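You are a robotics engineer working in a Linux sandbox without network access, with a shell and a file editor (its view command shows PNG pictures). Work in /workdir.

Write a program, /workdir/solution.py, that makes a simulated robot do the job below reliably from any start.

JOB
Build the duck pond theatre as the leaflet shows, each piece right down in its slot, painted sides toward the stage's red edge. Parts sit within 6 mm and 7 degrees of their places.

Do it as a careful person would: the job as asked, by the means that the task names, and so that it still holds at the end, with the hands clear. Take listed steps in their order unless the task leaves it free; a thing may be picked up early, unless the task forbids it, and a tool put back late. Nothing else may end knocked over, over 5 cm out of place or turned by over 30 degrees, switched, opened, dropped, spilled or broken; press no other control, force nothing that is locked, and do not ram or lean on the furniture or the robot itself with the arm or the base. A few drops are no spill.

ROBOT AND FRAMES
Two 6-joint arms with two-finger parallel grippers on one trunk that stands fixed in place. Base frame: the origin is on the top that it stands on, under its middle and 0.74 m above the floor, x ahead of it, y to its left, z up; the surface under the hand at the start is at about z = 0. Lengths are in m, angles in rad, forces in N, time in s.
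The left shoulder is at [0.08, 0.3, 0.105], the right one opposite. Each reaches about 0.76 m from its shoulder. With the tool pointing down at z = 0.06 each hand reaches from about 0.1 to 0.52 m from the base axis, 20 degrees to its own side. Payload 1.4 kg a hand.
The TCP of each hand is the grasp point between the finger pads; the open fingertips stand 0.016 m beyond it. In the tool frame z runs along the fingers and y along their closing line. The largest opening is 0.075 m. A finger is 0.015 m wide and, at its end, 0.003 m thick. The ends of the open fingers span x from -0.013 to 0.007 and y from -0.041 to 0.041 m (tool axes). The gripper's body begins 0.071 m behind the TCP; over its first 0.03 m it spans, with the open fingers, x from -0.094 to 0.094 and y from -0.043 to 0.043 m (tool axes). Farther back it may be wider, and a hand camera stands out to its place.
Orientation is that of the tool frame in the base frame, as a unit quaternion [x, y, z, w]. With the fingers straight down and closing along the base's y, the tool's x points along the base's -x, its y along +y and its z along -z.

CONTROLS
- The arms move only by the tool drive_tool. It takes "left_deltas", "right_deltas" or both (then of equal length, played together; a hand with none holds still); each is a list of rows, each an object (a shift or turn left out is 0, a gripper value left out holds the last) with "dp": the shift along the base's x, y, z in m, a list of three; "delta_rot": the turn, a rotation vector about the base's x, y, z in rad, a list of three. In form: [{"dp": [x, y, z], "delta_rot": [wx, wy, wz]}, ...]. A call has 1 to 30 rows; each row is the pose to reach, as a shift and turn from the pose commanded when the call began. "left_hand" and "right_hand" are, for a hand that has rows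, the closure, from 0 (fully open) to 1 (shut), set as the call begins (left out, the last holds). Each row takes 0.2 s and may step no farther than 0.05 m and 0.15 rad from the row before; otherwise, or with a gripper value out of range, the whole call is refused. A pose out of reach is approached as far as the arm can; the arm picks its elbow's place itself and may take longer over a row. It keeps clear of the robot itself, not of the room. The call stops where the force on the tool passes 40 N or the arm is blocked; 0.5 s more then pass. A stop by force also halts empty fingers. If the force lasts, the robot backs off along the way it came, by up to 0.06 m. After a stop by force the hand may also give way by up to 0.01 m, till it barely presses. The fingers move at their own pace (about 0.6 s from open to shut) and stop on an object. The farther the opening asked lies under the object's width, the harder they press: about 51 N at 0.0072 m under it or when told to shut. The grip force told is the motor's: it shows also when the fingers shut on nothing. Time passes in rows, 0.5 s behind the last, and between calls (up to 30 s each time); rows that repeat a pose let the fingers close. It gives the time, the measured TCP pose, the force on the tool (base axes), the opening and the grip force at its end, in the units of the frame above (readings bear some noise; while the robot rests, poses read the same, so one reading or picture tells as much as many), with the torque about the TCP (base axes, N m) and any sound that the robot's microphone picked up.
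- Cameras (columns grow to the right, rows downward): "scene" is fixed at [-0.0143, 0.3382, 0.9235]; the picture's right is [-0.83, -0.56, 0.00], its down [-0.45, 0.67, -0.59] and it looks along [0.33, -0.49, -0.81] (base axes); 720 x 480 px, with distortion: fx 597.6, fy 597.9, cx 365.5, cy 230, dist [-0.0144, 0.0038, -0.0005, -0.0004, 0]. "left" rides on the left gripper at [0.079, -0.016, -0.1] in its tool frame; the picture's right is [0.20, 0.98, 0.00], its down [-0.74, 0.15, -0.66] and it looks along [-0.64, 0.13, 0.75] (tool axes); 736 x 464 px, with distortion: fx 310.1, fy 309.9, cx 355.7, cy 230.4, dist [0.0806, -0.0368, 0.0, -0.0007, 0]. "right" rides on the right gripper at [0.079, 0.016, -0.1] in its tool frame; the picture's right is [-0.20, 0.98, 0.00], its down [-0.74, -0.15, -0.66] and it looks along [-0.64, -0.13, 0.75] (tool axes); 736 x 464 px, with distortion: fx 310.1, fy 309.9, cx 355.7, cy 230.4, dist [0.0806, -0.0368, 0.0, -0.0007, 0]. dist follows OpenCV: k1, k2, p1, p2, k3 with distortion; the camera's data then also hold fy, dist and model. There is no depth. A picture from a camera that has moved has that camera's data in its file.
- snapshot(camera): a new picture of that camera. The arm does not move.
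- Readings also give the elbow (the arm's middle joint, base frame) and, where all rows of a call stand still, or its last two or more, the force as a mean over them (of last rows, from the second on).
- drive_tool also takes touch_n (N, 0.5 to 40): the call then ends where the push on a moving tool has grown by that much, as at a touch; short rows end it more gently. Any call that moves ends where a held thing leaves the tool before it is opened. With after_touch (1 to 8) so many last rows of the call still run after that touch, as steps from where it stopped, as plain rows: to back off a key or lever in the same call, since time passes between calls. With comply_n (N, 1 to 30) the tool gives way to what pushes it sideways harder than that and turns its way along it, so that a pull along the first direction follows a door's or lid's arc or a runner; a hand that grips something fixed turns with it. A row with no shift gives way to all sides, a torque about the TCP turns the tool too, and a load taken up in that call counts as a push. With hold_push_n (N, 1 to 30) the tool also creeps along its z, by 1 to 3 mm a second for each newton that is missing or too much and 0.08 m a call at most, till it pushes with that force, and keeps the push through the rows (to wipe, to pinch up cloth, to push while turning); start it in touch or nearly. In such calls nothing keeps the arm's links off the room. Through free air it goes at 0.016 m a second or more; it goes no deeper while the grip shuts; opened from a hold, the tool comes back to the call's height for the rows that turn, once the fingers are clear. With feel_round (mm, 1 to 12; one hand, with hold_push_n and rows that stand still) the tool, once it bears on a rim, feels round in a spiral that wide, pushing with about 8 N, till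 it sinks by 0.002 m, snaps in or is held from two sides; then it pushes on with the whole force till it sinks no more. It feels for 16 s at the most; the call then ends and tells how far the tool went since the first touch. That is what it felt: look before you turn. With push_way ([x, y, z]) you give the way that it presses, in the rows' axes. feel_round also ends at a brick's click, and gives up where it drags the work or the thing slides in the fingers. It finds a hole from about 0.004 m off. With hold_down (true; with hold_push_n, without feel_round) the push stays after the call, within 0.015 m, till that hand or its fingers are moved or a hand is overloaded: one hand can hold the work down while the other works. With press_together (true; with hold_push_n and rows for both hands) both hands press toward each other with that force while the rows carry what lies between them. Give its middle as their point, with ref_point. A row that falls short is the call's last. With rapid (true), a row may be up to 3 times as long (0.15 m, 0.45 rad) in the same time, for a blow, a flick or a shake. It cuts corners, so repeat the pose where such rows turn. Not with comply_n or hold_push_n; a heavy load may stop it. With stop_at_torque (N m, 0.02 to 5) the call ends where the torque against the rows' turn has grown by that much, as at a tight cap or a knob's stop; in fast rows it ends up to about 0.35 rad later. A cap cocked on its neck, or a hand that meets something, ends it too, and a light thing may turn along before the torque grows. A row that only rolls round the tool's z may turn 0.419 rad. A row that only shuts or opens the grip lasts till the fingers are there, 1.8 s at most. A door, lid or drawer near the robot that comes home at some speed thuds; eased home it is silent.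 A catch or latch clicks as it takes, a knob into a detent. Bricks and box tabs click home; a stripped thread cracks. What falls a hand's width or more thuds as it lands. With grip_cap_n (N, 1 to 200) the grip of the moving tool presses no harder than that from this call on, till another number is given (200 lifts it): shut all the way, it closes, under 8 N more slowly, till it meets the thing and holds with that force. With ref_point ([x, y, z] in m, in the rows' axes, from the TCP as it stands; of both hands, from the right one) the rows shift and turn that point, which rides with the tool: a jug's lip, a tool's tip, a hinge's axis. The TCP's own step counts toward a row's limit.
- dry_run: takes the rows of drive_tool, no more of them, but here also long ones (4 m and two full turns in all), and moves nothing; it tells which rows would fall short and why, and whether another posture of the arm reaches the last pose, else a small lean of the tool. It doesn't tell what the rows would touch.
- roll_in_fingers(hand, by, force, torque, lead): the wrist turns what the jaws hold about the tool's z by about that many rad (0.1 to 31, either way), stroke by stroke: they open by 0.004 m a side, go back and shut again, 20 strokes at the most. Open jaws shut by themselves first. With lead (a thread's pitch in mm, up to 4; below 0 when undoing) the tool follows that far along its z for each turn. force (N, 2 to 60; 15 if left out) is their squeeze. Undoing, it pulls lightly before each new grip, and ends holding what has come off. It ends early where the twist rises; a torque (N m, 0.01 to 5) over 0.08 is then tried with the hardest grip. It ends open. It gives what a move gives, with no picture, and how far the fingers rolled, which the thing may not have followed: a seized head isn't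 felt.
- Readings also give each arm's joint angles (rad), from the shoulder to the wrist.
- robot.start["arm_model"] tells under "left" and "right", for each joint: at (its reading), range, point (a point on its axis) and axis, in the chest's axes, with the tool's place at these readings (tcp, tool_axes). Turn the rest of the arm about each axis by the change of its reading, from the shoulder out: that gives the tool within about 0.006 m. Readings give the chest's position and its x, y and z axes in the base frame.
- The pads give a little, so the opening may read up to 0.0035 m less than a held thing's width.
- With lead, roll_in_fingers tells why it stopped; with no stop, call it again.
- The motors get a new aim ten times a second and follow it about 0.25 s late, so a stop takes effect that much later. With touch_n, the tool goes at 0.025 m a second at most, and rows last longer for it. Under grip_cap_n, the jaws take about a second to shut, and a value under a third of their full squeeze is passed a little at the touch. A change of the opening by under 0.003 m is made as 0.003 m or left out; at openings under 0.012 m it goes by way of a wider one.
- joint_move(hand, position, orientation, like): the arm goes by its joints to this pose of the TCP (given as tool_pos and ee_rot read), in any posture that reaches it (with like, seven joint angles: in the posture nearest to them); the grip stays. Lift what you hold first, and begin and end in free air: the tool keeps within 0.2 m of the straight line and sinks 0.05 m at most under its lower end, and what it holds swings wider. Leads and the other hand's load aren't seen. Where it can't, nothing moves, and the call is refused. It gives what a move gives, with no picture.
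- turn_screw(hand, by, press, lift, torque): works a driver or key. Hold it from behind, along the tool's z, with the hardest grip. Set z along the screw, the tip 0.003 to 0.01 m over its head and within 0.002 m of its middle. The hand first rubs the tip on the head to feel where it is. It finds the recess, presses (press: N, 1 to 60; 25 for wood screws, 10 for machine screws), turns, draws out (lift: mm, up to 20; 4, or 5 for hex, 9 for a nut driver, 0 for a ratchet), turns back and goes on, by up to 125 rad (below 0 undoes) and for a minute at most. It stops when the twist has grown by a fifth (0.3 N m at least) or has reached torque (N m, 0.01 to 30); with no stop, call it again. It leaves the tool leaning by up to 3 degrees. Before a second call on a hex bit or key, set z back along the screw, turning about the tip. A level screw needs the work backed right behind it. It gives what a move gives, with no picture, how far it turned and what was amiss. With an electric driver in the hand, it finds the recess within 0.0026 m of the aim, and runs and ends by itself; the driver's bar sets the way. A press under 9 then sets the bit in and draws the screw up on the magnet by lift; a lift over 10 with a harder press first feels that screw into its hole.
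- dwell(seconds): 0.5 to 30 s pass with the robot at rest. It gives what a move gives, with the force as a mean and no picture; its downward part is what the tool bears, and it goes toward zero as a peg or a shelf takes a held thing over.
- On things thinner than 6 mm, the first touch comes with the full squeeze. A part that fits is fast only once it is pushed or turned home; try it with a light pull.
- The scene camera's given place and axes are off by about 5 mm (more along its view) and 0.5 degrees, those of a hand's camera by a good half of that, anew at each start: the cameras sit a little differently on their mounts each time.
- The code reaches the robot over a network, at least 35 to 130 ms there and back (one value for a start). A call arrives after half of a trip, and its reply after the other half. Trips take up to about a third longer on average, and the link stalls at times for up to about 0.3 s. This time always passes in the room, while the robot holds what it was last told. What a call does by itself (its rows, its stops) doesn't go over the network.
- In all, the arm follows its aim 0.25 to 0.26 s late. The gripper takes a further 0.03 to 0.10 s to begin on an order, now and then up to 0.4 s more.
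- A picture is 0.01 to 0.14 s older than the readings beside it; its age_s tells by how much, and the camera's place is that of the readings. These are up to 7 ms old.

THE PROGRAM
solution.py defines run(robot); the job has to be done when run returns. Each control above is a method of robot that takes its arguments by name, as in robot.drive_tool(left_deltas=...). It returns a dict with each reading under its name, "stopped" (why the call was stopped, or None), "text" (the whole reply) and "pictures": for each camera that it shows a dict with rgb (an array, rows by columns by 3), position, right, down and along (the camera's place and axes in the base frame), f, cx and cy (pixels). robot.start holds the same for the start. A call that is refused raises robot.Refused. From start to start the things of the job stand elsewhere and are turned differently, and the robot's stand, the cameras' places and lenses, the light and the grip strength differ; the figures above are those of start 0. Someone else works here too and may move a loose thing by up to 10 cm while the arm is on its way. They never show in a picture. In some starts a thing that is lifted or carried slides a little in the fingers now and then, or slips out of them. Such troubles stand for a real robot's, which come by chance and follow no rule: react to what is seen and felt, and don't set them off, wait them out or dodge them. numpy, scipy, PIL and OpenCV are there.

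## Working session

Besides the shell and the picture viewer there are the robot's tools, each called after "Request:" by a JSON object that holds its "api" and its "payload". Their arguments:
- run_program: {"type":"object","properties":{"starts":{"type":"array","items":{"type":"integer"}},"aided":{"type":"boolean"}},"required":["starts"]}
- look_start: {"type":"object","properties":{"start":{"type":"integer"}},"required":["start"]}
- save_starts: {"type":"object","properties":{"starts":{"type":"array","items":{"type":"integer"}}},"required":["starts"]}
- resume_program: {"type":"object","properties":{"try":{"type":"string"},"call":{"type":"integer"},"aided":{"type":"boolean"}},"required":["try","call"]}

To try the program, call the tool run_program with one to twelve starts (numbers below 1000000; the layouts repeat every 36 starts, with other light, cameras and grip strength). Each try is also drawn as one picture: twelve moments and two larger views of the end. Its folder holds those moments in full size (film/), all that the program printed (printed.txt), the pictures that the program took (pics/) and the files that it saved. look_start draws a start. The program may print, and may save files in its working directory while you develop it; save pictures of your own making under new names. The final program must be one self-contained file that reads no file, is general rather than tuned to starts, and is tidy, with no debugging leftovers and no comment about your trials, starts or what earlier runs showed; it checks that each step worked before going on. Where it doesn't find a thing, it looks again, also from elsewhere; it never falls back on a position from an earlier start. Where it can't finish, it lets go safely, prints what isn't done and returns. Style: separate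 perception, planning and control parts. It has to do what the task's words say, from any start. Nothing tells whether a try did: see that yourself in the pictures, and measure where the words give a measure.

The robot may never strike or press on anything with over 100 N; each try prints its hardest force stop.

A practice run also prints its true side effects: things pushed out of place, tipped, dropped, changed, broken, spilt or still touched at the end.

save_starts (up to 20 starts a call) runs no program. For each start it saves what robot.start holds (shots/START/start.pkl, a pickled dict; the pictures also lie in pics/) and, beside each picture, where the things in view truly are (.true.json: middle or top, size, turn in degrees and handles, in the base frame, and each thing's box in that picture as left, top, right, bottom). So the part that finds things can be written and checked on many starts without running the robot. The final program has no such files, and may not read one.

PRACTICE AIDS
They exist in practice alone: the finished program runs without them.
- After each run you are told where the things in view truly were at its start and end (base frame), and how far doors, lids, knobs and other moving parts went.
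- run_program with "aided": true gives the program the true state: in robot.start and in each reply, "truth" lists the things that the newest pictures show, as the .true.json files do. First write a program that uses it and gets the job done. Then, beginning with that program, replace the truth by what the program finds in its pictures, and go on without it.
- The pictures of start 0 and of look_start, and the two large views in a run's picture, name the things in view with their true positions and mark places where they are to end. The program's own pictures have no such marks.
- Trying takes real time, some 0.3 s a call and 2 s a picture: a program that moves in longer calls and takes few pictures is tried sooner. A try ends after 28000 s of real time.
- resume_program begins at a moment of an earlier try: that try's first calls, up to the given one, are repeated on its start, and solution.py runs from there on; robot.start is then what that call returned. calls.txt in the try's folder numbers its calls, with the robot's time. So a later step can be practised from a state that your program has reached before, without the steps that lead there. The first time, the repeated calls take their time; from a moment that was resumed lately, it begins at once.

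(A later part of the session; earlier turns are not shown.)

```bash
cd /workdir; cat src/p5_belief.py src/p6_eyes.py
```

```text
# ======================================================================================
# Perception: what is known of the arms' errors and of where things are
# ======================================================================================


class Belief:
    """A Kalman filter over named blocks of six numbers: joint errors, or small steps from an anchoring pose."""
    DRIFT = np.array([0.0012, 0.0009, 0.0012, 0.002, 0.002, 0.003])

    def __init__(self):
        self.blocks, self.anchors, self.carriers = {}, {}, {}
        self.state, self.covariance = np.zeros(0), np.zeros((0, 0))
        self.readings, self.ways, self.gaps = {}, {hand: np.zeros(6) for hand in HANDS}, {}
        for hand, chain in CHAINS.items():
            self.reset((hand, "foot"), spread([0.004] * 3, [0.015] * 3), pose(chain.foot))
            self.reset((hand, "mount"), spread([0.0025] * 3, [0.0045] * 3), chain.mount)
            self.reset((hand, "zero"), spread(0.008, 0.01, 0.01, 0.03, 0.04, 0.04))
            self.reset((hand, "flex"), spread(0, 0.0004, 0.0005, 0.003, 0.005, 0), values=(0, 0.0008, 0.0012, 0.007, 0.013, 0))
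            self.reset((hand, "play"), spread(0.001, 0, 0, 0.0015, 0.0015, 0.001), values=(0.002, 0, 0, 0.001, 0.001, 0))
            self.reset((hand, "drift"), spread(self.DRIFT))

    def reset(self, name, covariance, anchor=None, carrier=None, values=0):
        if name not in self.blocks:
            self.blocks[name] = slice(len(self.state), len(self.state) + 6)
            self.state, self.covariance = np.pad(self.state, (0, 6)), np.pad(self.covariance, (0, 6))
        block = self.blocks[name]
        self.covariance[block] = self.covariance[:, block] = 0
        self.state[block], self.covariance[block, block] = values, covariance
        self.anchors[name], self.carriers[name] = anchor, carrier

    def loosen(self, name, covariance):
        self.covariance[self.blocks[name], self.blocks[name]] += covariance

    def doubt(self, name):
        return self.covariance[self.blocks[name], self.blocks[name]]

    def __getitem__(self, name):
        values = self.state[self.blocks[name]]
        return values if self.anchors[name] is None else nudged(self.anchors[name], values)

    def read(self, hand, joints, gap):
        """Takes in new readings; the part of the joints' errors that follows no rule fades as the arm moves."""
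        moved = joints - self.readings.get(hand, joints)
        self.readings[hand], self.gaps[hand] = joints, gap
        self.ways[hand] = np.clip(self.ways[hand] + moved / 0.002, -1, 1)
        kept = np.exp(-np.linalg.norm(moved) / 0.6)
        block = self.blocks[hand, "drift"]
        self.state[block] *= kept
        self.covariance[block] *= kept
        self.covariance[:, block] *= kept
        self.loosen((hand, "drift"), spread(self.DRIFT) * (1 - kept ** 2))

    def shake(self, hand, ways, shaken):
        """Joints that have swung to and fro are anywhere in their play."""
        self.ways[hand] = ways
        self.loosen((hand, "drift"), spread(0.0008 * shaken))

    def joint_errors(self, hand, joints, ways):
        """True joint angles less those read, for joints that last moved the given ways."""
        load = CHAINS[hand].load(joints)
        slack = np.where(np.isin(np.arange(6), (0, 5)), -ways, np.tanh(load / 0.05))
        return self[hand, "zero"] + self[hand, "drift"] + self[hand, "flex"] * load + self[hand, "play"] * slack

    def joints(self, hand):
        return self.readings[hand] + self.joint_errors(hand, self.readings[hand], self.ways[hand])

    def stand(self, hand):
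        """The frame that an arm's chain is given in, in the board's frame."""
        return inverse(self["board"]) @ self[hand, "foot"] @ pose(-CHAINS[hand].foot)

    def tool(self, hand):
        return self.stand(hand) @ CHAINS[hand].tool(self.joints(hand))

    def frame(self, carrier):
        """The frame that a piece's pose is kept in: that of a hand, of the stage or, with no carrier, of the board."""
        return self.tool(carrier) if carrier in HANDS else self[carrier] if carrier else np.eye(4)

    def where(self, name):
        """The pose of a camera, the stage or a piece in the board's frame."""
        if name in HANDS:
            return self.tool(name) @ self[name, "mount"]
        if name == "scene":
            return inverse(self["board"]) @ self[name]
        return self.frame(self.carriers[name]) @ self[name]

    def _rates(self, function, *names):
        """How a pose that depends on the board and on these hands and things changes with the state."""
        blocks = [block for key, block in self.blocks.items() if key == "board" or key in names or key[0] in names]
        here, rates = function(), np.zeros((6, len(self.state)))
        for index in np.r_[tuple(blocks)]:
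            if self.covariance[index, index] > 0:
                self.state[index] += 1e-6
                rates[:, index] = difference(function(), here) / 1e-6
                self.state[index] -= 1e-6
        return rates

    def rates(self, names):
        return np.vstack([self._rates(lambda: self.where(name), name, self.carriers.get(name)) for name in names])

    def absorb(self, rates, prior, steps, posterior):
        """Takes in a fit that began with the prior covariance and ended at these steps with the posterior one."""
        gain = self.covariance @ rates.T @ np.linalg.pinv(prior, rcond=1e-13, hermitian=True)
        self.state += gain @ steps
        self.covariance -= gain @ (prior - posterior) @ gain.T
        self.covariance = (self.covariance + self.covariance.T) / 2

    def hand_over(self, name, carrier):
        """From now on the piece moves with this carrier."""
        def relative():
            return inverse(self.frame(carrier)) @ self.where(name)

        block, change = self.blocks[name], np.eye(len(self.state))
        change[block] = self._rates(relative, name, carrier, self.carriers[name])
        self.anchors[name], self.carriers[name], self.state[block] = relative(), carrier, 0
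        self.covariance = change @ self.covariance @ change.T

    def lay_flat(self, name):
        """A piece that hangs free in a hand lies flat between the pads, whatever was thought before."""
        grip, block = self[name], self.blocks[name]
        normal = grip[:3, np.abs(grip[1, :3]).argmax()]
        axes = turn(np.cross(normal, (0, np.sign(normal[1]), 0))) @ grip[:3, :3]
        spot = carry(inverse(grip), PINCH) * (np.abs(axes[1]) < 0.5)
        self.anchors[name], self.state[block] = pose(PINCH - axes @ spot, axes), 0
        across = np.r_[block][[1, 3, 5]]
        self.covariance[across] = self.covariance[:, across] = 0
        self.let_slip(name, spread(0.0002, 0.0002, 0.0002, 0.006, 0.004, 0.006))

    def slip(self, name, covariance):
        """The covariance of a held piece's step, given that about the pinch in the tool's axes."""
        return swung(covariance, self[name][:3, 3] - PINCH)

    def let_slip(self, name, covariance):
        self.loosen(name, self.slip(name, covariance))
# ======================================================================================
# Perception: the world as seen
# ======================================================================================


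class Thing(Body):
    """A loose body, known to the belief by its name."""

    def __init__(self, name, shape, part=None):
        super().__init__(shape, np.eye(4))
        self.name, self.part, self.lost = name, part, False


class World:
    """The board, the stage, the pieces and the room, in the board's frame."""
    IN_SLOT = spread(0.0002, 0.0005, 0.0002, 0.003, 0.012, 0.008)
    BRUSHED = spread(0.0006, 0.0006, 0, 0, 0, 0.004)

    def __init__(self):
        self.belief, kit = Belief(), kit_list()
        self.board, self.room, self.trunk = (Body(shape, np.eye(4)) for shape in (board_shape(), room_shape(), trunk_shape()))
        self.stage = Thing("stage", stage_shape(kit))
        self.pieces = {part.name: Thing(part.name, part.shape, part) for part in kit}
        self.belief.reset("stage", 4 * self.BRUSHED, np.eye(4))
        for part in kit:
            self.belief.reset(part.name, self.IN_SLOT + (4 * self.BRUSHED if part.rests_on else 0), part.rack)

    def update(self):
        self.trunk.pose = inverse(self.belief["board"])
        for thing in (self.stage, *self.pieces.values()):
            thing.pose = self.belief.where(thing.name)

    def bodies(self):
        self.update()
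        return [self.board, self.stage] + [piece for piece in self.pieces.values() if not piece.lost]

    def giving_way(self, body, piece):
        """The body as it stands once a hand at the piece's seat has brushed it aside in its slot."""
        if not isinstance(body, Thing) or self.belief.carriers[body.name] != "stage":
            return body
        side = np.sign(body.part.seat[0, 3] - piece.part.seat[0, 3])
        foot = pose((body.part.seat[0, 3], 0, STAGE_TOP * MM))
        leaning = self.stage.pose @ foot @ pose(rotation=about(1, side * SLOT_PLAY)) @ inverse(foot) @ body.part.seat
        return Body(body.shape, leaning) if side else body

    def holder(self, piece):
        return self.belief.carriers[piece.name] if self.belief.carriers[piece.name] in HANDS else None

    def held_by(self, hand):
        return next((piece for piece in self.pieces.values() if self.holder(piece) == hand), None)

    def bearers(self, piece):
        return [self.pieces[name] for name in piece.part.rests_on]

    def goal(self, piece):
        """Where the piece belongs, given how the stage and the pieces that are to bear it stand now."""
        seat = piece.part.seat
        goal, bearers = self.belief.where("stage") @ seat, self.bearers(piece)
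        places = [self.belief.where(bearer.name) @ inverse(bearer.part.seat) for bearer in bearers]
        if len(bearers) == 1:
            return pose((places[0] @ seat)[:3, 3], goal[:3, :3])
        if len(bearers) == 2:
            ends = [carry(place, (*bearer.part.seat[:2, 3], seat[2, 3])) for place, bearer in zip(places, bearers)]
            across = ends[0] - ends[1]
            return pose((*np.mean(ends, 0)[:2], goal[2, 3]), about(2, np.arctan2(-across[0], across[1])))
        return goal

    def offsets(self, piece):
        """How far the two ends of the piece's tabs are from where they belong."""
        ends = np.array([(0, 1, 0), (0, -1, 0)]) * piece.part.span
        return carry(self.belief.where(piece.name), ends) - carry(self.goal(piece), ends)

    def is_seated(self, piece, height=0.002):
        slant = np.linalg.norm(difference(self.belief.where(piece.name), self.goal(piece))[3:])
        return (np.abs(self.offsets(piece)) < (0.003, 0.003, height)).all() and slant < 0.1

    def jolt(self, thing):
        """The covariance of the jump that a thing makes when it slides in the fingers or is knocked."""
        if self.holder(thing):
            return self.belief.slip(thing.name, spread(0.005, 0, 0.005, 0, 0.07, 0))
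        if thing is self.stage or (thing.part.rests_on and self.belief.carriers[thing.name] is None):
            return spread(0.005, 0.005, 0, 0, 0, 0.04)
        return spread(0.0005, 0.001, 0.004, 0.04, 0.03, 0.01)

    def arm_balls(self, hand):
        belief = self.belief
        return carry(belief.stand(hand), CHAINS[hand].balls(belief.joints(hand), belief.gaps[hand]))


class Eyes:
    """Takes pictures and corrects the belief by them."""
    CAMERA_NOISE = spread([0.0001] * 3, [0.0007] * 3)
    PIECE_NOISE = spread([0.00008] * 3, [0.0008] * 3)
    FEWEST, GOOD = 20, 0.55

    def __init__(self, robot, world):
        self.robot, self.world, self.belief = robot, world, world.belief
        self.rng = np.random.default_rng(0)

    def view(self, camera):
        view = View(self.robot.snapshot(camera=camera)["pictures"][camera])
        view.camera = camera
        return view

    def place(self, view):
        """Gives the view its camera's pose and marks what the arms hide; returns all that may show in it."""
        scene = self.world.bodies()
        view.pose = self.belief.where(view.camera)
        view.cover[:] = np.inf
        for hand, chain in CHAINS.items():
            solid = np.ones(len(chain.radii), bool)
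            if view.camera != "scene":
                solid[:len(chain.hand)] = chain.hand[:, 2] < (-0.05 if hand == view.camera else -0.04)
                scene += finger_bodies(self.belief.tool(hand), self.belief.gaps[hand])
            balls = self.world.arm_balls(hand)
            solid &= np.linalg.norm(balls - view.pose[:3, 3], axis=1) > chain.radii + 0.03
            view.cover_with(balls[solid], chain.radii[solid] + (0.005 if hand == view.camera else 0.008))
        return scene

    def fit(self, view, targets, jolted=None, size=1):
        """Fits the targets to a view, perhaps allowing that one of them has jumped."""
        scene, things = self.place(view), [target for target in targets if target is not self.world.board]
        rates, covariance = self.belief.rates([view.camera] + [thing.name for thing in things]), self.belief.covariance.copy()
        if jolted:
            block = self.belief.blocks[jolted.name]
            covariance[block, block] += size ** 2 * self.world.jolt(jolted)
        prior = rates @ covariance @ rates.T + block_diag(self.CAMERA_NOISE, *[self.PIECE_NOISE] * len(things))
        fit = Fit([view], targets, scene, [view, *things], prior)
        fit.hunt(self.rng)
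        fit.refine()
        fit.evidence, supports = (covariance, rates, prior), {target: fit.support(target) for target in targets}
        fit.shares = {target: share for target, (count, share) in supports.items() if count >= self.FEWEST}
        fit.merit = sum((count * share + 6) / (count + 12) for count, share in supports.values()) - 0.05 * bool(jolted)
        fit.least = min(fit.shares.values(), default=0)
        fit.jolted = jolted
        REPORT(fit, 0)
        return fit

    def best_fit(self, view, targets):
        best = self.fit(view, targets)
        for target in sorted(best.shares, key=best.shares.get):
            for size in (1, 2.5):
                if best.shares.get(target, 1) < (0.9 if size == 1 and target is not self.world.stage else 0.68):
                    rival = self.fit(view, targets, target if isinstance(target, Thing) else None, size)
                    best = max(best, rival, key=lambda fit: fit.merit)
        if best.jolted:
            SAY("jolted", best.jolted.name)
        return best

    def take_in(self, fit):
        self.belief.covariance = fit.evidence[0]
        self.belief.absorb(*fit.evidence[1:], fit.root @ fit.state, fit.covariance())
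        self.world.update()

    def look(self, camera, *pieces):
        """Corrects the belief by a new picture. Tells of each thing that should show in it whether it was there."""
        view, targets, sight = self.view(camera), [self.world.board, self.world.stage, *pieces], {}
        while targets:
            best = self.best_fit(view, targets)
            if not best.shares:
                break
            if best.least >= self.GOOD:
                self.take_in(best)
                sight.update(dict.fromkeys(best.shares, True))
                break
            worst = min(best.shares, key=best.shares.get)
            sight[worst] = False
            targets = [target for target in targets if target is not worst]
        self.world.update()
        return sight

    def calibrate_mount(self, hand):
        """Finds where the camera sits on the hand from the outline of the fingers."""
        view, name = self.view(hand), (hand, "mount")
        fingers, chain = finger_bodies(np.eye(4), self.belief.gaps[hand]), CHAINS[hand]
        prior = self.belief.doubt(name) + 4 * self.CAMERA_NOISE
        best = None
        for _ in range(3):
            view.pose = self.belief[name]
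            rear = chain.hand[:, 2] < -0.04
            view.cover_with(chain.hand_balls(self.belief.gaps[hand])[rear][:-7], chain.hand[rear, 3][:-7] + 0.01)
            fit = Fit([view], fingers, fingers, [view], prior)
            fit.hunt(self.rng)
            fit.refine()
            if best is None or fit.support()[1] > best.support()[1]:
                best = fit
            if best.support()[1] > 0.8:
                break
        REPORT(best, 0)
        if best.support()[1] > 0.55:
            self.belief.absorb(np.eye(len(self.belief.state))[self.belief.blocks[name]], prior, best.root @ best.state, best.covariance())
        return best.support()[1] > 0.55

    def find_board(self):
        """Finds the board anywhere on the table, first by its colours and then by its edges."""
        view = self.view("scene")
        if "scene" not in self.belief.blocks:
            self.belief.reset("scene", spread([0.006] * 3, [0.009] * 3), view.told)
        self.belief.reset("board", np.zeros((6, 6)), np.eye(4))
        self.place(view)
        above = np.array([0, 0, 50.0])
        rays = unit(np.array(list(itertools.product(np.arange(-0.135, 0.23, 0.012), np.arange(-0.405, 0.41, 0.015), [0]))) - above)
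        reach, colours = trace(above, rays, [self.world.board, self.world.stage])
        spots = above + rays * np.minimum(reach, above[2])[:, None]
        soft = cv2.GaussianBlur(view.image, (0, 0), 2.5)
        centre, span = np.array([0.32, -0.1, 0.0]), np.array([0.16, 0.28, 0.3])
        for count in ((13, 23, 7), (7, 7, 7), (7, 7, 7)):
            guesses = centre + span * np.array(list(itertools.product(*(np.linspace(-1, 1, n) for n in count))))
            frames = pose(guesses * (1, 1, 0), about(2, guesses[:, 2]))
            centre, span = guesses[np.argmax([likeness(view, soft, carry(frame, spots), colours) for frame in frames])], 2.4 * span / count
        self.belief.reset("board", spread(0.008, 0.008, 0.002, 0, 0, 0.025), pose(centre * (1, 1, 0), about(2, centre[2])))
        return self.look("scene").get(self.world.board, False)


def likeness(view, image, points, colours):
    """How well the colours of a picture at these points go with those expected."""
    shown = view.shows(points)
    if shown.sum() < 0.2 * len(points):
        return -1.0
    cells = view.project(points[shown]).astype(int)
    seen, expected = image[cells[:, 1], cells[:, 0]], colours[shown]
    seen, expected = seen - seen.mean(0), expected - expected.mean(0)
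    return (seen * expected).sum() / np.sqrt((seen ** 2).sum() * (expected ** 2).sum() + 1)
```

```bash
cd /workdir; cat src/p7_plan.py
```

```text
# ======================================================================================
# Planning
# ======================================================================================

UP = np.array([0, 0, 1.0])


def other(hand):
    return HANDS[hand == "left"]


def nearest(bodies, centres, radii, horizon=0.04):
    """For each set of balls the least distance to the bodies, up to the horizon."""
    least = np.full(centres.shape[:-1], horizon)
    radii = np.broadcast_to(radii, least.shape)
    for body in bodies:
        local = carry(inverse(body.pose), centres)
        near = np.maximum(body.shape.low - local, local - body.shape.high).max(-1) - radii < least
        if near.any():
            least[near] = np.minimum(least[near], body.shape.distance(local[near]) - radii[near])
    return least.min(-1)


def between(first, first_radii, second, second_radii):
    """The least distance between two sets of balls."""
    squares = (first ** 2).sum(-1)[..., :, None] + (second ** 2).sum(-1)[..., None, :] - 2 * first @ np.swapaxes(second, -1, -2)
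    return (np.sqrt(np.maximum(squares, 0)) - first_radii[:, None] - second_radii).min((-1, -2))


class Space:
    """The room that one arm has, with a certain gap between its fingers and perhaps a piece between them."""
    LEAST_MARGIN = 0.045

    def __init__(self, world, hand, gap, held=None, grip=None, without=(), extra=(), alone=False):
        self.chain, self.gap, self.stand = CHAINS[hand], gap, world.belief.stand(hand)
        self.bodies = [world.room, world.trunk, *extra] + [b for b in world.bodies() if b is not held and b not in without]
        self.load = None if held is None else carry(grip, held.shape.points[held.shape.rank < 0.12])
        self.rival = None if alone else world.arm_balls(other(hand))
        self.errors = world.belief.joint_errors(hand, world.belief.readings[hand], np.zeros(6))

    def near_seat(self, world, piece):
        self.bodies = [world.giving_way(body, piece) for body in self.bodies]
        return self

    def balls(self, q):
        return carry(self.stand, self.chain.balls(q, self.gap))

    def solve(self, tool):
        return self.chain.solve(inverse(self.stand) @ tool)

    def tool(self, q):
        return self.stand @ self.chain.tool(q)

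    def margin(self, q):
        return np.minimum(self.chain.margin(q), self.chain.margin(q - self.errors))

    def clearance(self, q):
        """For a stack of joint angles; where a joint is too near its limit there is none."""
        reached = self.margin(q) > self.LEAST_MARGIN
        result, q = np.full(len(q), -1.0), q[reached]
        if len(q):
            centres, radii = self.balls(q), self.chain.radii
            if self.load is not None:
                centres = np.concatenate([carry(self.tool(q), self.load), centres], 1)
                radii = np.r_[np.full(len(self.load), MM), radii]
            least = nearest(self.bodies, centres[:, :-5], radii[:-5])
            least = np.minimum(least, 2 * (between(centres[:, :-15], radii[:-15], centres[:, -9:], radii[-9:]) - 0.012))
            if self.rival is not None:
                least = np.minimum(least, between(centres, radii, self.rival, self.chain.berth))
            result[reached] = least
        return result

    def line(self, tool, shift, step=0.004):
        """Joint angles along a straight shift of the tool."""
        count = int(np.ceil(np.linalg.norm(shift) / step))
        return self.solve(shifted(tool, np.linspace(0, 1, count + 1)[:, None] * shift))

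    def way_out(self, tool):
        """The best straight shift in the plane of the pads that takes the fingers clear, and the clearance on it."""
        best = (-np.inf, None, -1)
        for angle in np.radians([0, 20, -20, 40, -40, 65, -65, 90, -90]):
            way = tool[:3, :3] @ (np.sin(angle), 0, -np.cos(angle))
            clearances = self.clearance(self.line(tool, 0.1 * way, 0.005))
            for end in range(3, len(clearances)):
                least = clearances[:end + 1].min()
                if clearances[end] > 0.009 and least > -0.002:
                    score = min(least, 0.004) * 1000 - 0.4 * abs(angle) - 0.08 * end + 40 * min(clearances[end], 0.016)
                    best = max(best, (score, 0.005 * end * way, least), key=lambda option: option[0])
        return best[1:]


class Router:
    """Finds paths in joint space that keep more room the farther they are from their ends."""
    ROOM = 0.018
    WEIGHTS = np.array([0.45, 0.45, 0.35, 0.26, 0.2, 0.12])

    def __init__(self, space, start, goal, rng):
        self.space, self.rng, self.ends = space, rng, np.array([start, goal])
        space.LEAST_MARGIN = min(space.LEAST_MARGIN, space.margin(self.ends).min() - 0.005)
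        self.at_ends = np.maximum(space.clearance(self.ends), -0.004)

    def length(self, step):
        return np.linalg.norm(step * self.WEIGHTS, axis=-1)

    def free(self, a, b):
        q = np.linspace(a, b, int(self.length(b - a) / 0.006) + 2)
        needed = np.minimum(self.room, (self.at_ends - 0.0015 + 0.12 * self.length(q[:, None] - self.ends)).min(1))
        return all((self.space.clearance(q[part]) >= needed[part]).all() for part in (np.s_[3::6], np.s_[:]))

    def route(self):
        for self.room in (self.ROOM, self.ROOM / 2):
            path = list(self.ends) if self.free(*self.ends) else self._grown()
            if path:
                return self._shortened(path)
        return None

    def _grown(self):
        chain = self.space.chain
        low, high = np.maximum(self.ends.min(0) - 0.8, chain.LOW), np.minimum(self.ends.max(0) + 0.8, chain.HIGH)
        trees = [[[end]] for end in self.ends]
        for attempt in range(700):
            grown, opposite = trees[attempt % 2], trees[1 - attempt % 2]
            aim = self.rng.uniform(low, high)
            branch = min(grown, key=lambda path: self.length(path[-1] - aim))
            if attempt < 8 or self.rng.random() < 0.25:
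                branch = grown[-1] if attempt < 8 else grown[self.rng.integers(len(grown))]
                shift = 0.04 * UP + self.rng.normal(0, 0.002 if attempt < 8 else 0.03, 3)
                aim = self.space.solve(nudged(self.space.tool(branch[-1]), np.r_[shift, self.rng.normal(0, 0.02 if attempt < 8 else 0.15, 3)]))
            if np.isnan(aim).any():
                continue
            node = branch[-1] + (aim - branch[-1]) * min(1, self.rng.uniform(0.04, 0.16) / self.length(aim - branch[-1]))
            if self.free(branch[-1], node):
                grown.append(branch + [node])
                meeting = min(opposite, key=lambda path: self.length(path[-1] - node))
                if self.free(node, meeting[-1]):
                    path = grown[-1] + meeting[::-1]
                    return path[::-1] if attempt % 2 else path
        return None

    def _shortened(self, path):
        kept, here = [path[0]], 0
        while here < len(path) - 1:
            here = next(k for k in range(len(path) - 1, here, -1) if k == here + 1 or self.free(path[here], path[k]))
            kept.append(path[here])
        return kept


class Grasp:
    """A hand, the tool's pose in the frame of the piece that it takes, and the piece's width there. If it takes
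    the piece from the other hand, the offer is that arm's joint angles."""
    OPENING, RELEASE = 0.010, 0.005

    def __init__(self, hand, tool, width, offer=None):
        self.hand, self.tool, self.width, self.offer = hand, tool, width, offer


def thickness(piece):
    return piece.shape.handle.high[2] - piece.shape.handle.low[2]


def face_grasps(piece):
    """Poses of the tool that pinch the piece by its faces, with a mark for how well each holds it."""
    solid = piece.shape.handle
    step = np.clip((solid.high - solid.low)[:2] / 12, 0.003, 0.011)
    middle = (solid.high + solid.low) / 2
    offsets = [np.arange(-int(h / s), int(h / s) + 1) * s for h, s in zip((solid.high - solid.low)[:2] / 2, step)]
    spots = np.array([(middle[2], middle[0] + y, middle[1] + z) for y in offsets[0] for z in offsets[1]])
    tools, marks = [], []
    for side, tilt in itertools.product((1, -1), np.radians(np.arange(-170, 181, 10))):
        axes = about(0, tilt) @ np.array([[0, side, 0], [side, 0, 0], [0, 0, -1]])
        frames = pose(spots - axes @ PINCH, axes)
        cover = (solid.distance(carry(frames, PAD)) < -0.0008).mean(1)
        roots = carry(frames, [(x, 0, -0.055) for x in np.linspace(-0.09, 0.005, 12)])
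        kept = (cover > 0.45) & (piece.shape.distance(roots).min(1) > 0)
        mark = 4 * np.minimum(cover, 0.85) - 14 * np.abs(spots[:, 1]) - 3 * spots[:, 2] - 0.3 * min(tilt ** 2, 2)
        tools.append(frames[kept])
        marks.append(mark[kept])
    return np.concatenate(tools), np.concatenate(marks)


class Station:
    """Where a hand takes a piece, or leaves it in its seat, with a mark for how well each grasp suits that."""

    def __init__(self, world, piece, hand, tools, width, room, at_seat):
        rise = piece.part.gates[0, 0] + 0.005
        places = [world.goal(piece) @ piece.part.way_in(h) if at_seat else shifted(piece.pose, h * UP) for h in (0, rise)]
        self.tools, self.room, self.exits = places[0] @ tools, room, {}
        gap = width + (Grasp.RELEASE if at_seat else Grasp.OPENING)
        self.open = Space(world, hand, gap, without=[piece], alone=True)
        shut = Space(world, hand, width, without=[piece], alone=True)
        if at_seat:
            self.open.near_seat(world, piece), shut.near_seat(world, piece)
        low, high = (shut.solve(place @ tools) for place in places)
        margins = np.minimum(shut.margin(low), shut.margin(high))
        self.marks = np.full(len(tools), -np.inf)
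        self.open.LEAST_MARGIN = shut.LEAST_MARGIN = 0.03 + 12 * room
        reached = np.flatnonzero(margins > shut.LEAST_MARGIN)
        for batch in np.array_split(reached, len(reached) // 200 + 1) if len(reached) else ():
            least = self.open.clearance(low[batch])
            batch, least = batch[least > room], least[least > room]
            least = np.minimum(least, shut.clearance(high[batch]))
            self.marks[batch] = np.where(least > room, 7 * np.minimum(margins[batch], 0.2) + 400 * np.minimum(least, 0.005), -np.inf)
        self.open.bodies.append(Body(piece.shape, places[0]))

    def has_exit(self, index):
        if index not in self.exits:
            out, least = self.open.way_out(self.tools[index])
            self.exits[index] = out is not None and least > min(self.room - 0.001, 0.001)
        return self.exits[index]


def can_set_in(world, piece):
    """Whether the hand that holds the piece can bring it to its seat as it is held now."""
    tool = inverse(world.belief[piece.name])[None]
    station = Station(world, piece, world.holder(piece), tool, thickness(piece), -0.0015, True)
    return np.isfinite(station.marks[0])


def find_offer(world, piece, give, take, rng):
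    """Joint angles at which one hand holds the piece out for the other, or None."""
    giver = Space(world, give.hand, give.width, piece, inverse(give.tool), alone=True)
    taker = Space(world, take.hand, take.width + Grasp.OPENING, without=[piece], alone=True)
    spots = carry(world.trunk.pose, rng.uniform((0.15, -0.2, 0.18), (0.45, 0.2, 0.45), (6000, 3)))
    frames = pose(spots, Rotation.from_quat(rng.normal(size=(len(spots), 4))).as_matrix())
    for _ in range(3):
        margins = np.min([space.margin(space.solve(frames @ grasp.tool @ pose((0, 0, back))))
                          for space, grasp in ((giver, give), (taker, take)) for back in (0, -0.05)], 0)
        order = np.argsort(frames[:, 2, 3] - 2 * np.minimum(margins, 0.25))[:60]
        frames = frames[order[margins[order] > 0]]
        if len(frames) == 0:
            return None
        q = giver.solve(frames @ give.tool), taker.solve(frames @ take.tool)
        roomy = np.minimum(giver.clearance(q[0]), taker.clearance(q[1])) > 0.03
        for k in np.flatnonzero(roomy & (np.minimum(giver.margin(q[0]), taker.margin(q[1])) > 0.12))[:4]:
            sides = [Space(world, grasp.hand, grasp.width + Grasp.OPENING, without=[piece], extra=[Body(piece.shape, frames[k])])
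                     for grasp in (give, take)]
            sides[0].rival, sides[1].rival = sides[1].balls(q[1][k]), sides[0].balls(q[0][k])
            if all(side.way_out(frames[k] @ grasp.tool)[1] > 0.003 for side, grasp in zip(sides, (give, take))):
                return q[0][k]
        frames = np.repeat(frames, 60, 0)
        frames = pose(frames[:, :3, 3] + rng.normal(0, 0.03, (len(frames), 3)),
                      Rotation.from_rotvec(rng.normal(0, 0.2, (len(frames), 3))).as_matrix() @ frames[:, :3, :3])
    return None


def keep_apart(first, second):
    """Whether both hands have room to hold a piece by these grasps at once."""
    balls = [carry(grasp.tool, CHAINS[grasp.hand].hand_balls(grasp.width + Grasp.OPENING)) for grasp in (first, second)]
    chain = CHAINS[first.hand]
    return between(balls[0], chain.hand[:, 3], balls[1], chain.berth[:len(chain.hand)]) > 0.005


class GraspPlanner:
    """Finds the shortest chain of grasps, from hand to hand, that takes a piece to its seat."""

    def __init__(self, world, piece, rng, room):
        self.world, self.piece, self.rng = world, piece, rng
        self.tools, self.marks = face_grasps(piece)
        self.width, self.holder = thickness(piece), world.holder(piece)
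        self.goals = {hand: Station(world, piece, hand, self.tools, self.width, room, True) for hand in HANDS}
        self.starts = {hand: Station(world, piece, hand, self.tools, self.width, room, False) for hand in HANDS if not self.holder}

    def direct(self):
        """A grasp that serves from where the piece stands to its seat."""
        options = [(self.marks[k] + both[k], hand, k) for hand in self.starts
                   for both in [np.minimum(self.starts[hand].marks, self.goals[hand].marks)] for k in np.flatnonzero(np.isfinite(both))]
        for _, hand, k in sorted(options, reverse=True)[:60]:
            if self.starts[hand].has_exit(k) and self.goals[hand].has_exit(k):
                return Grasp(hand, self.tools[k], self.width)
        return None

    def indirect(self):
        if self.holder:
            held = Grasp(self.holder, inverse(self.world.belief[self.piece.name]), self.world.belief.gaps[self.holder])
            return self._passed_on([(0, held, None)])
        return self._passed_on([(mark, grasp, lambda k=k, hand=hand: self.starts[hand].has_exit(k))
                                for hand in HANDS for mark, grasp, k in self._some(hand, self.starts[hand].marks)])

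    def _some(self, hand, suits, count=60):
        """A varied choice among the better grasps."""
        marks = self.marks + suits
        order = np.argsort(-marks - 0.5 * self.rng.gumbel(size=len(marks)))[:count]
        return [(marks[k], Grasp(hand, self.tools[k], self.width), k) for k in order if np.isfinite(marks[k])]

    def _passed_on(self, firsts):
        """The next grasp of the best chain that begins with one of these and has one or two changes of hand."""
        lasts = {hand: self._some(hand, self.goals[hand].marks) for hand in HANDS}
        middles = {hand: self._some(hand, 0, 150) for hand in HANDS}
        chains = [(mark + last_mark, check, k, first, last) for mark, first, check in firsts for last_mark, last, k in lasts[other(first.hand)]]
        longer = [(mark + middle[0] + last[0], check, last[2], first, middle[1], last[1])
                  for mark, first, check in firsts if lasts[first.hand] for middle in middles[other(first.hand)]
                  for last in [lasts[first.hand][self.rng.integers(len(lasts[first.hand]))]]]
        for options in (chains, longer):
            searches = 0
            for _, check, k, *grasps in sorted(options, key=lambda chain: -chain[0]):
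                pairs = list(zip(grasps, grasps[1:]))
                if not all(keep_apart(*pair) for pair in pairs) or (check and not check()) or not self.goals[grasps[-1].hand].has_exit(k):
                    continue
                offers = [find_offer(self.world, self.piece, *pair, self.rng) for pair in pairs]
                if all(offer is not None for offer in offers):
                    grasps[1].offer = offers[0]
                    return grasps[1] if self.holder else grasps[0]
                searches += 1
                if searches > 40:
                    break
        return None


def choose_grasp(world, piece, rng):
    """The next grasp on the piece's way: roomy rather than tight, and by one hand rather than by two."""
    planners = []
    for room in (0.0025, 0.0005):
        planners.append(GraspPlanner(world, piece, rng, room))
        if grasp := planners[-1].direct():
            return grasp
    return planners[0].indirect() or planners[1].indirect()


def choose_view(world, space, hand, points, facing, rng, distance=0.15, room=0.02):
    """Joint angles from which the hand's camera sees the points best: from the side they face, and from no
    nearer than the distance."""
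    chain, mount, target, here = space.chain, world.belief[hand, "mount"], points.mean(0), world.belief.joints(hand)
    scene = world.bodies()

    def framed(local):
        slopes = local[..., :2] / np.maximum(local[..., 2:], 1e-3)
        return np.minimum(1.05 - np.abs(slopes[..., 0]), np.minimum(slopes[..., 1] + 0.68, 0.6 * np.abs(slopes[..., 0]) - 0.05 - slopes[..., 1]))

    def share_seen(camera):
        eye = camera[:3, 3]
        lengths, rays = np.linalg.norm(points - eye, axis=1), unit(points - eye)
        seen = (trace(eye, rays, scene, 0.3 * MM)[0] > lengths - MM) & (framed(rays @ camera[:3, :3]) > 0)
        along = np.clip((space.rival - eye) @ rays.T, 0, lengths)
        gaps = np.linalg.norm(eye + along[..., None] * rays - space.rival[:, None], axis=2)
        return (seen & (gaps > chain.radii[:, None]).all(0)).mean()

    q, best = rng.uniform(chain.LOW, chain.HIGH, (30000, 6)), []
    q[:, 0] = rng.uniform(-1.3, 1.7, len(q))
    for scatter in (0.25, 0.12, 0.06):
        cameras = space.tool(q) @ mount
        offsets = cameras[:, :3, 3] - target
        lengths = np.linalg.norm(offsets, axis=1)
        scores = np.log(np.maximum(offsets @ unit(np.asarray(facing, float)), 1e-3) / lengths) - np.abs(np.log(lengths / distance))
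        scores += 4 * np.minimum(framed(carry(inverse(cameras), target[None])[:, 0]), 0.25) - 0.06 * np.linalg.norm(q - here, axis=1)
        order = np.flatnonzero((space.margin(q) > 0.08) & (cameras[:, 2, 3] > 0.05) & (offsets[:, 2] > 0.01))
        order = order[np.argsort(-scores[order])][:300]
        order = order[space.clearance(q[order]) > room][:25]
        best = sorted(best + [(scores[k] + 3 * share_seen(cameras[k]), q[k]) for k in order], key=lambda option: -option[0])[:5]
        if not best:
            return None
        q = np.vstack([angles + rng.normal(0, scatter, (500, 6)) for _, angles in best])
    return best[0][1]
```

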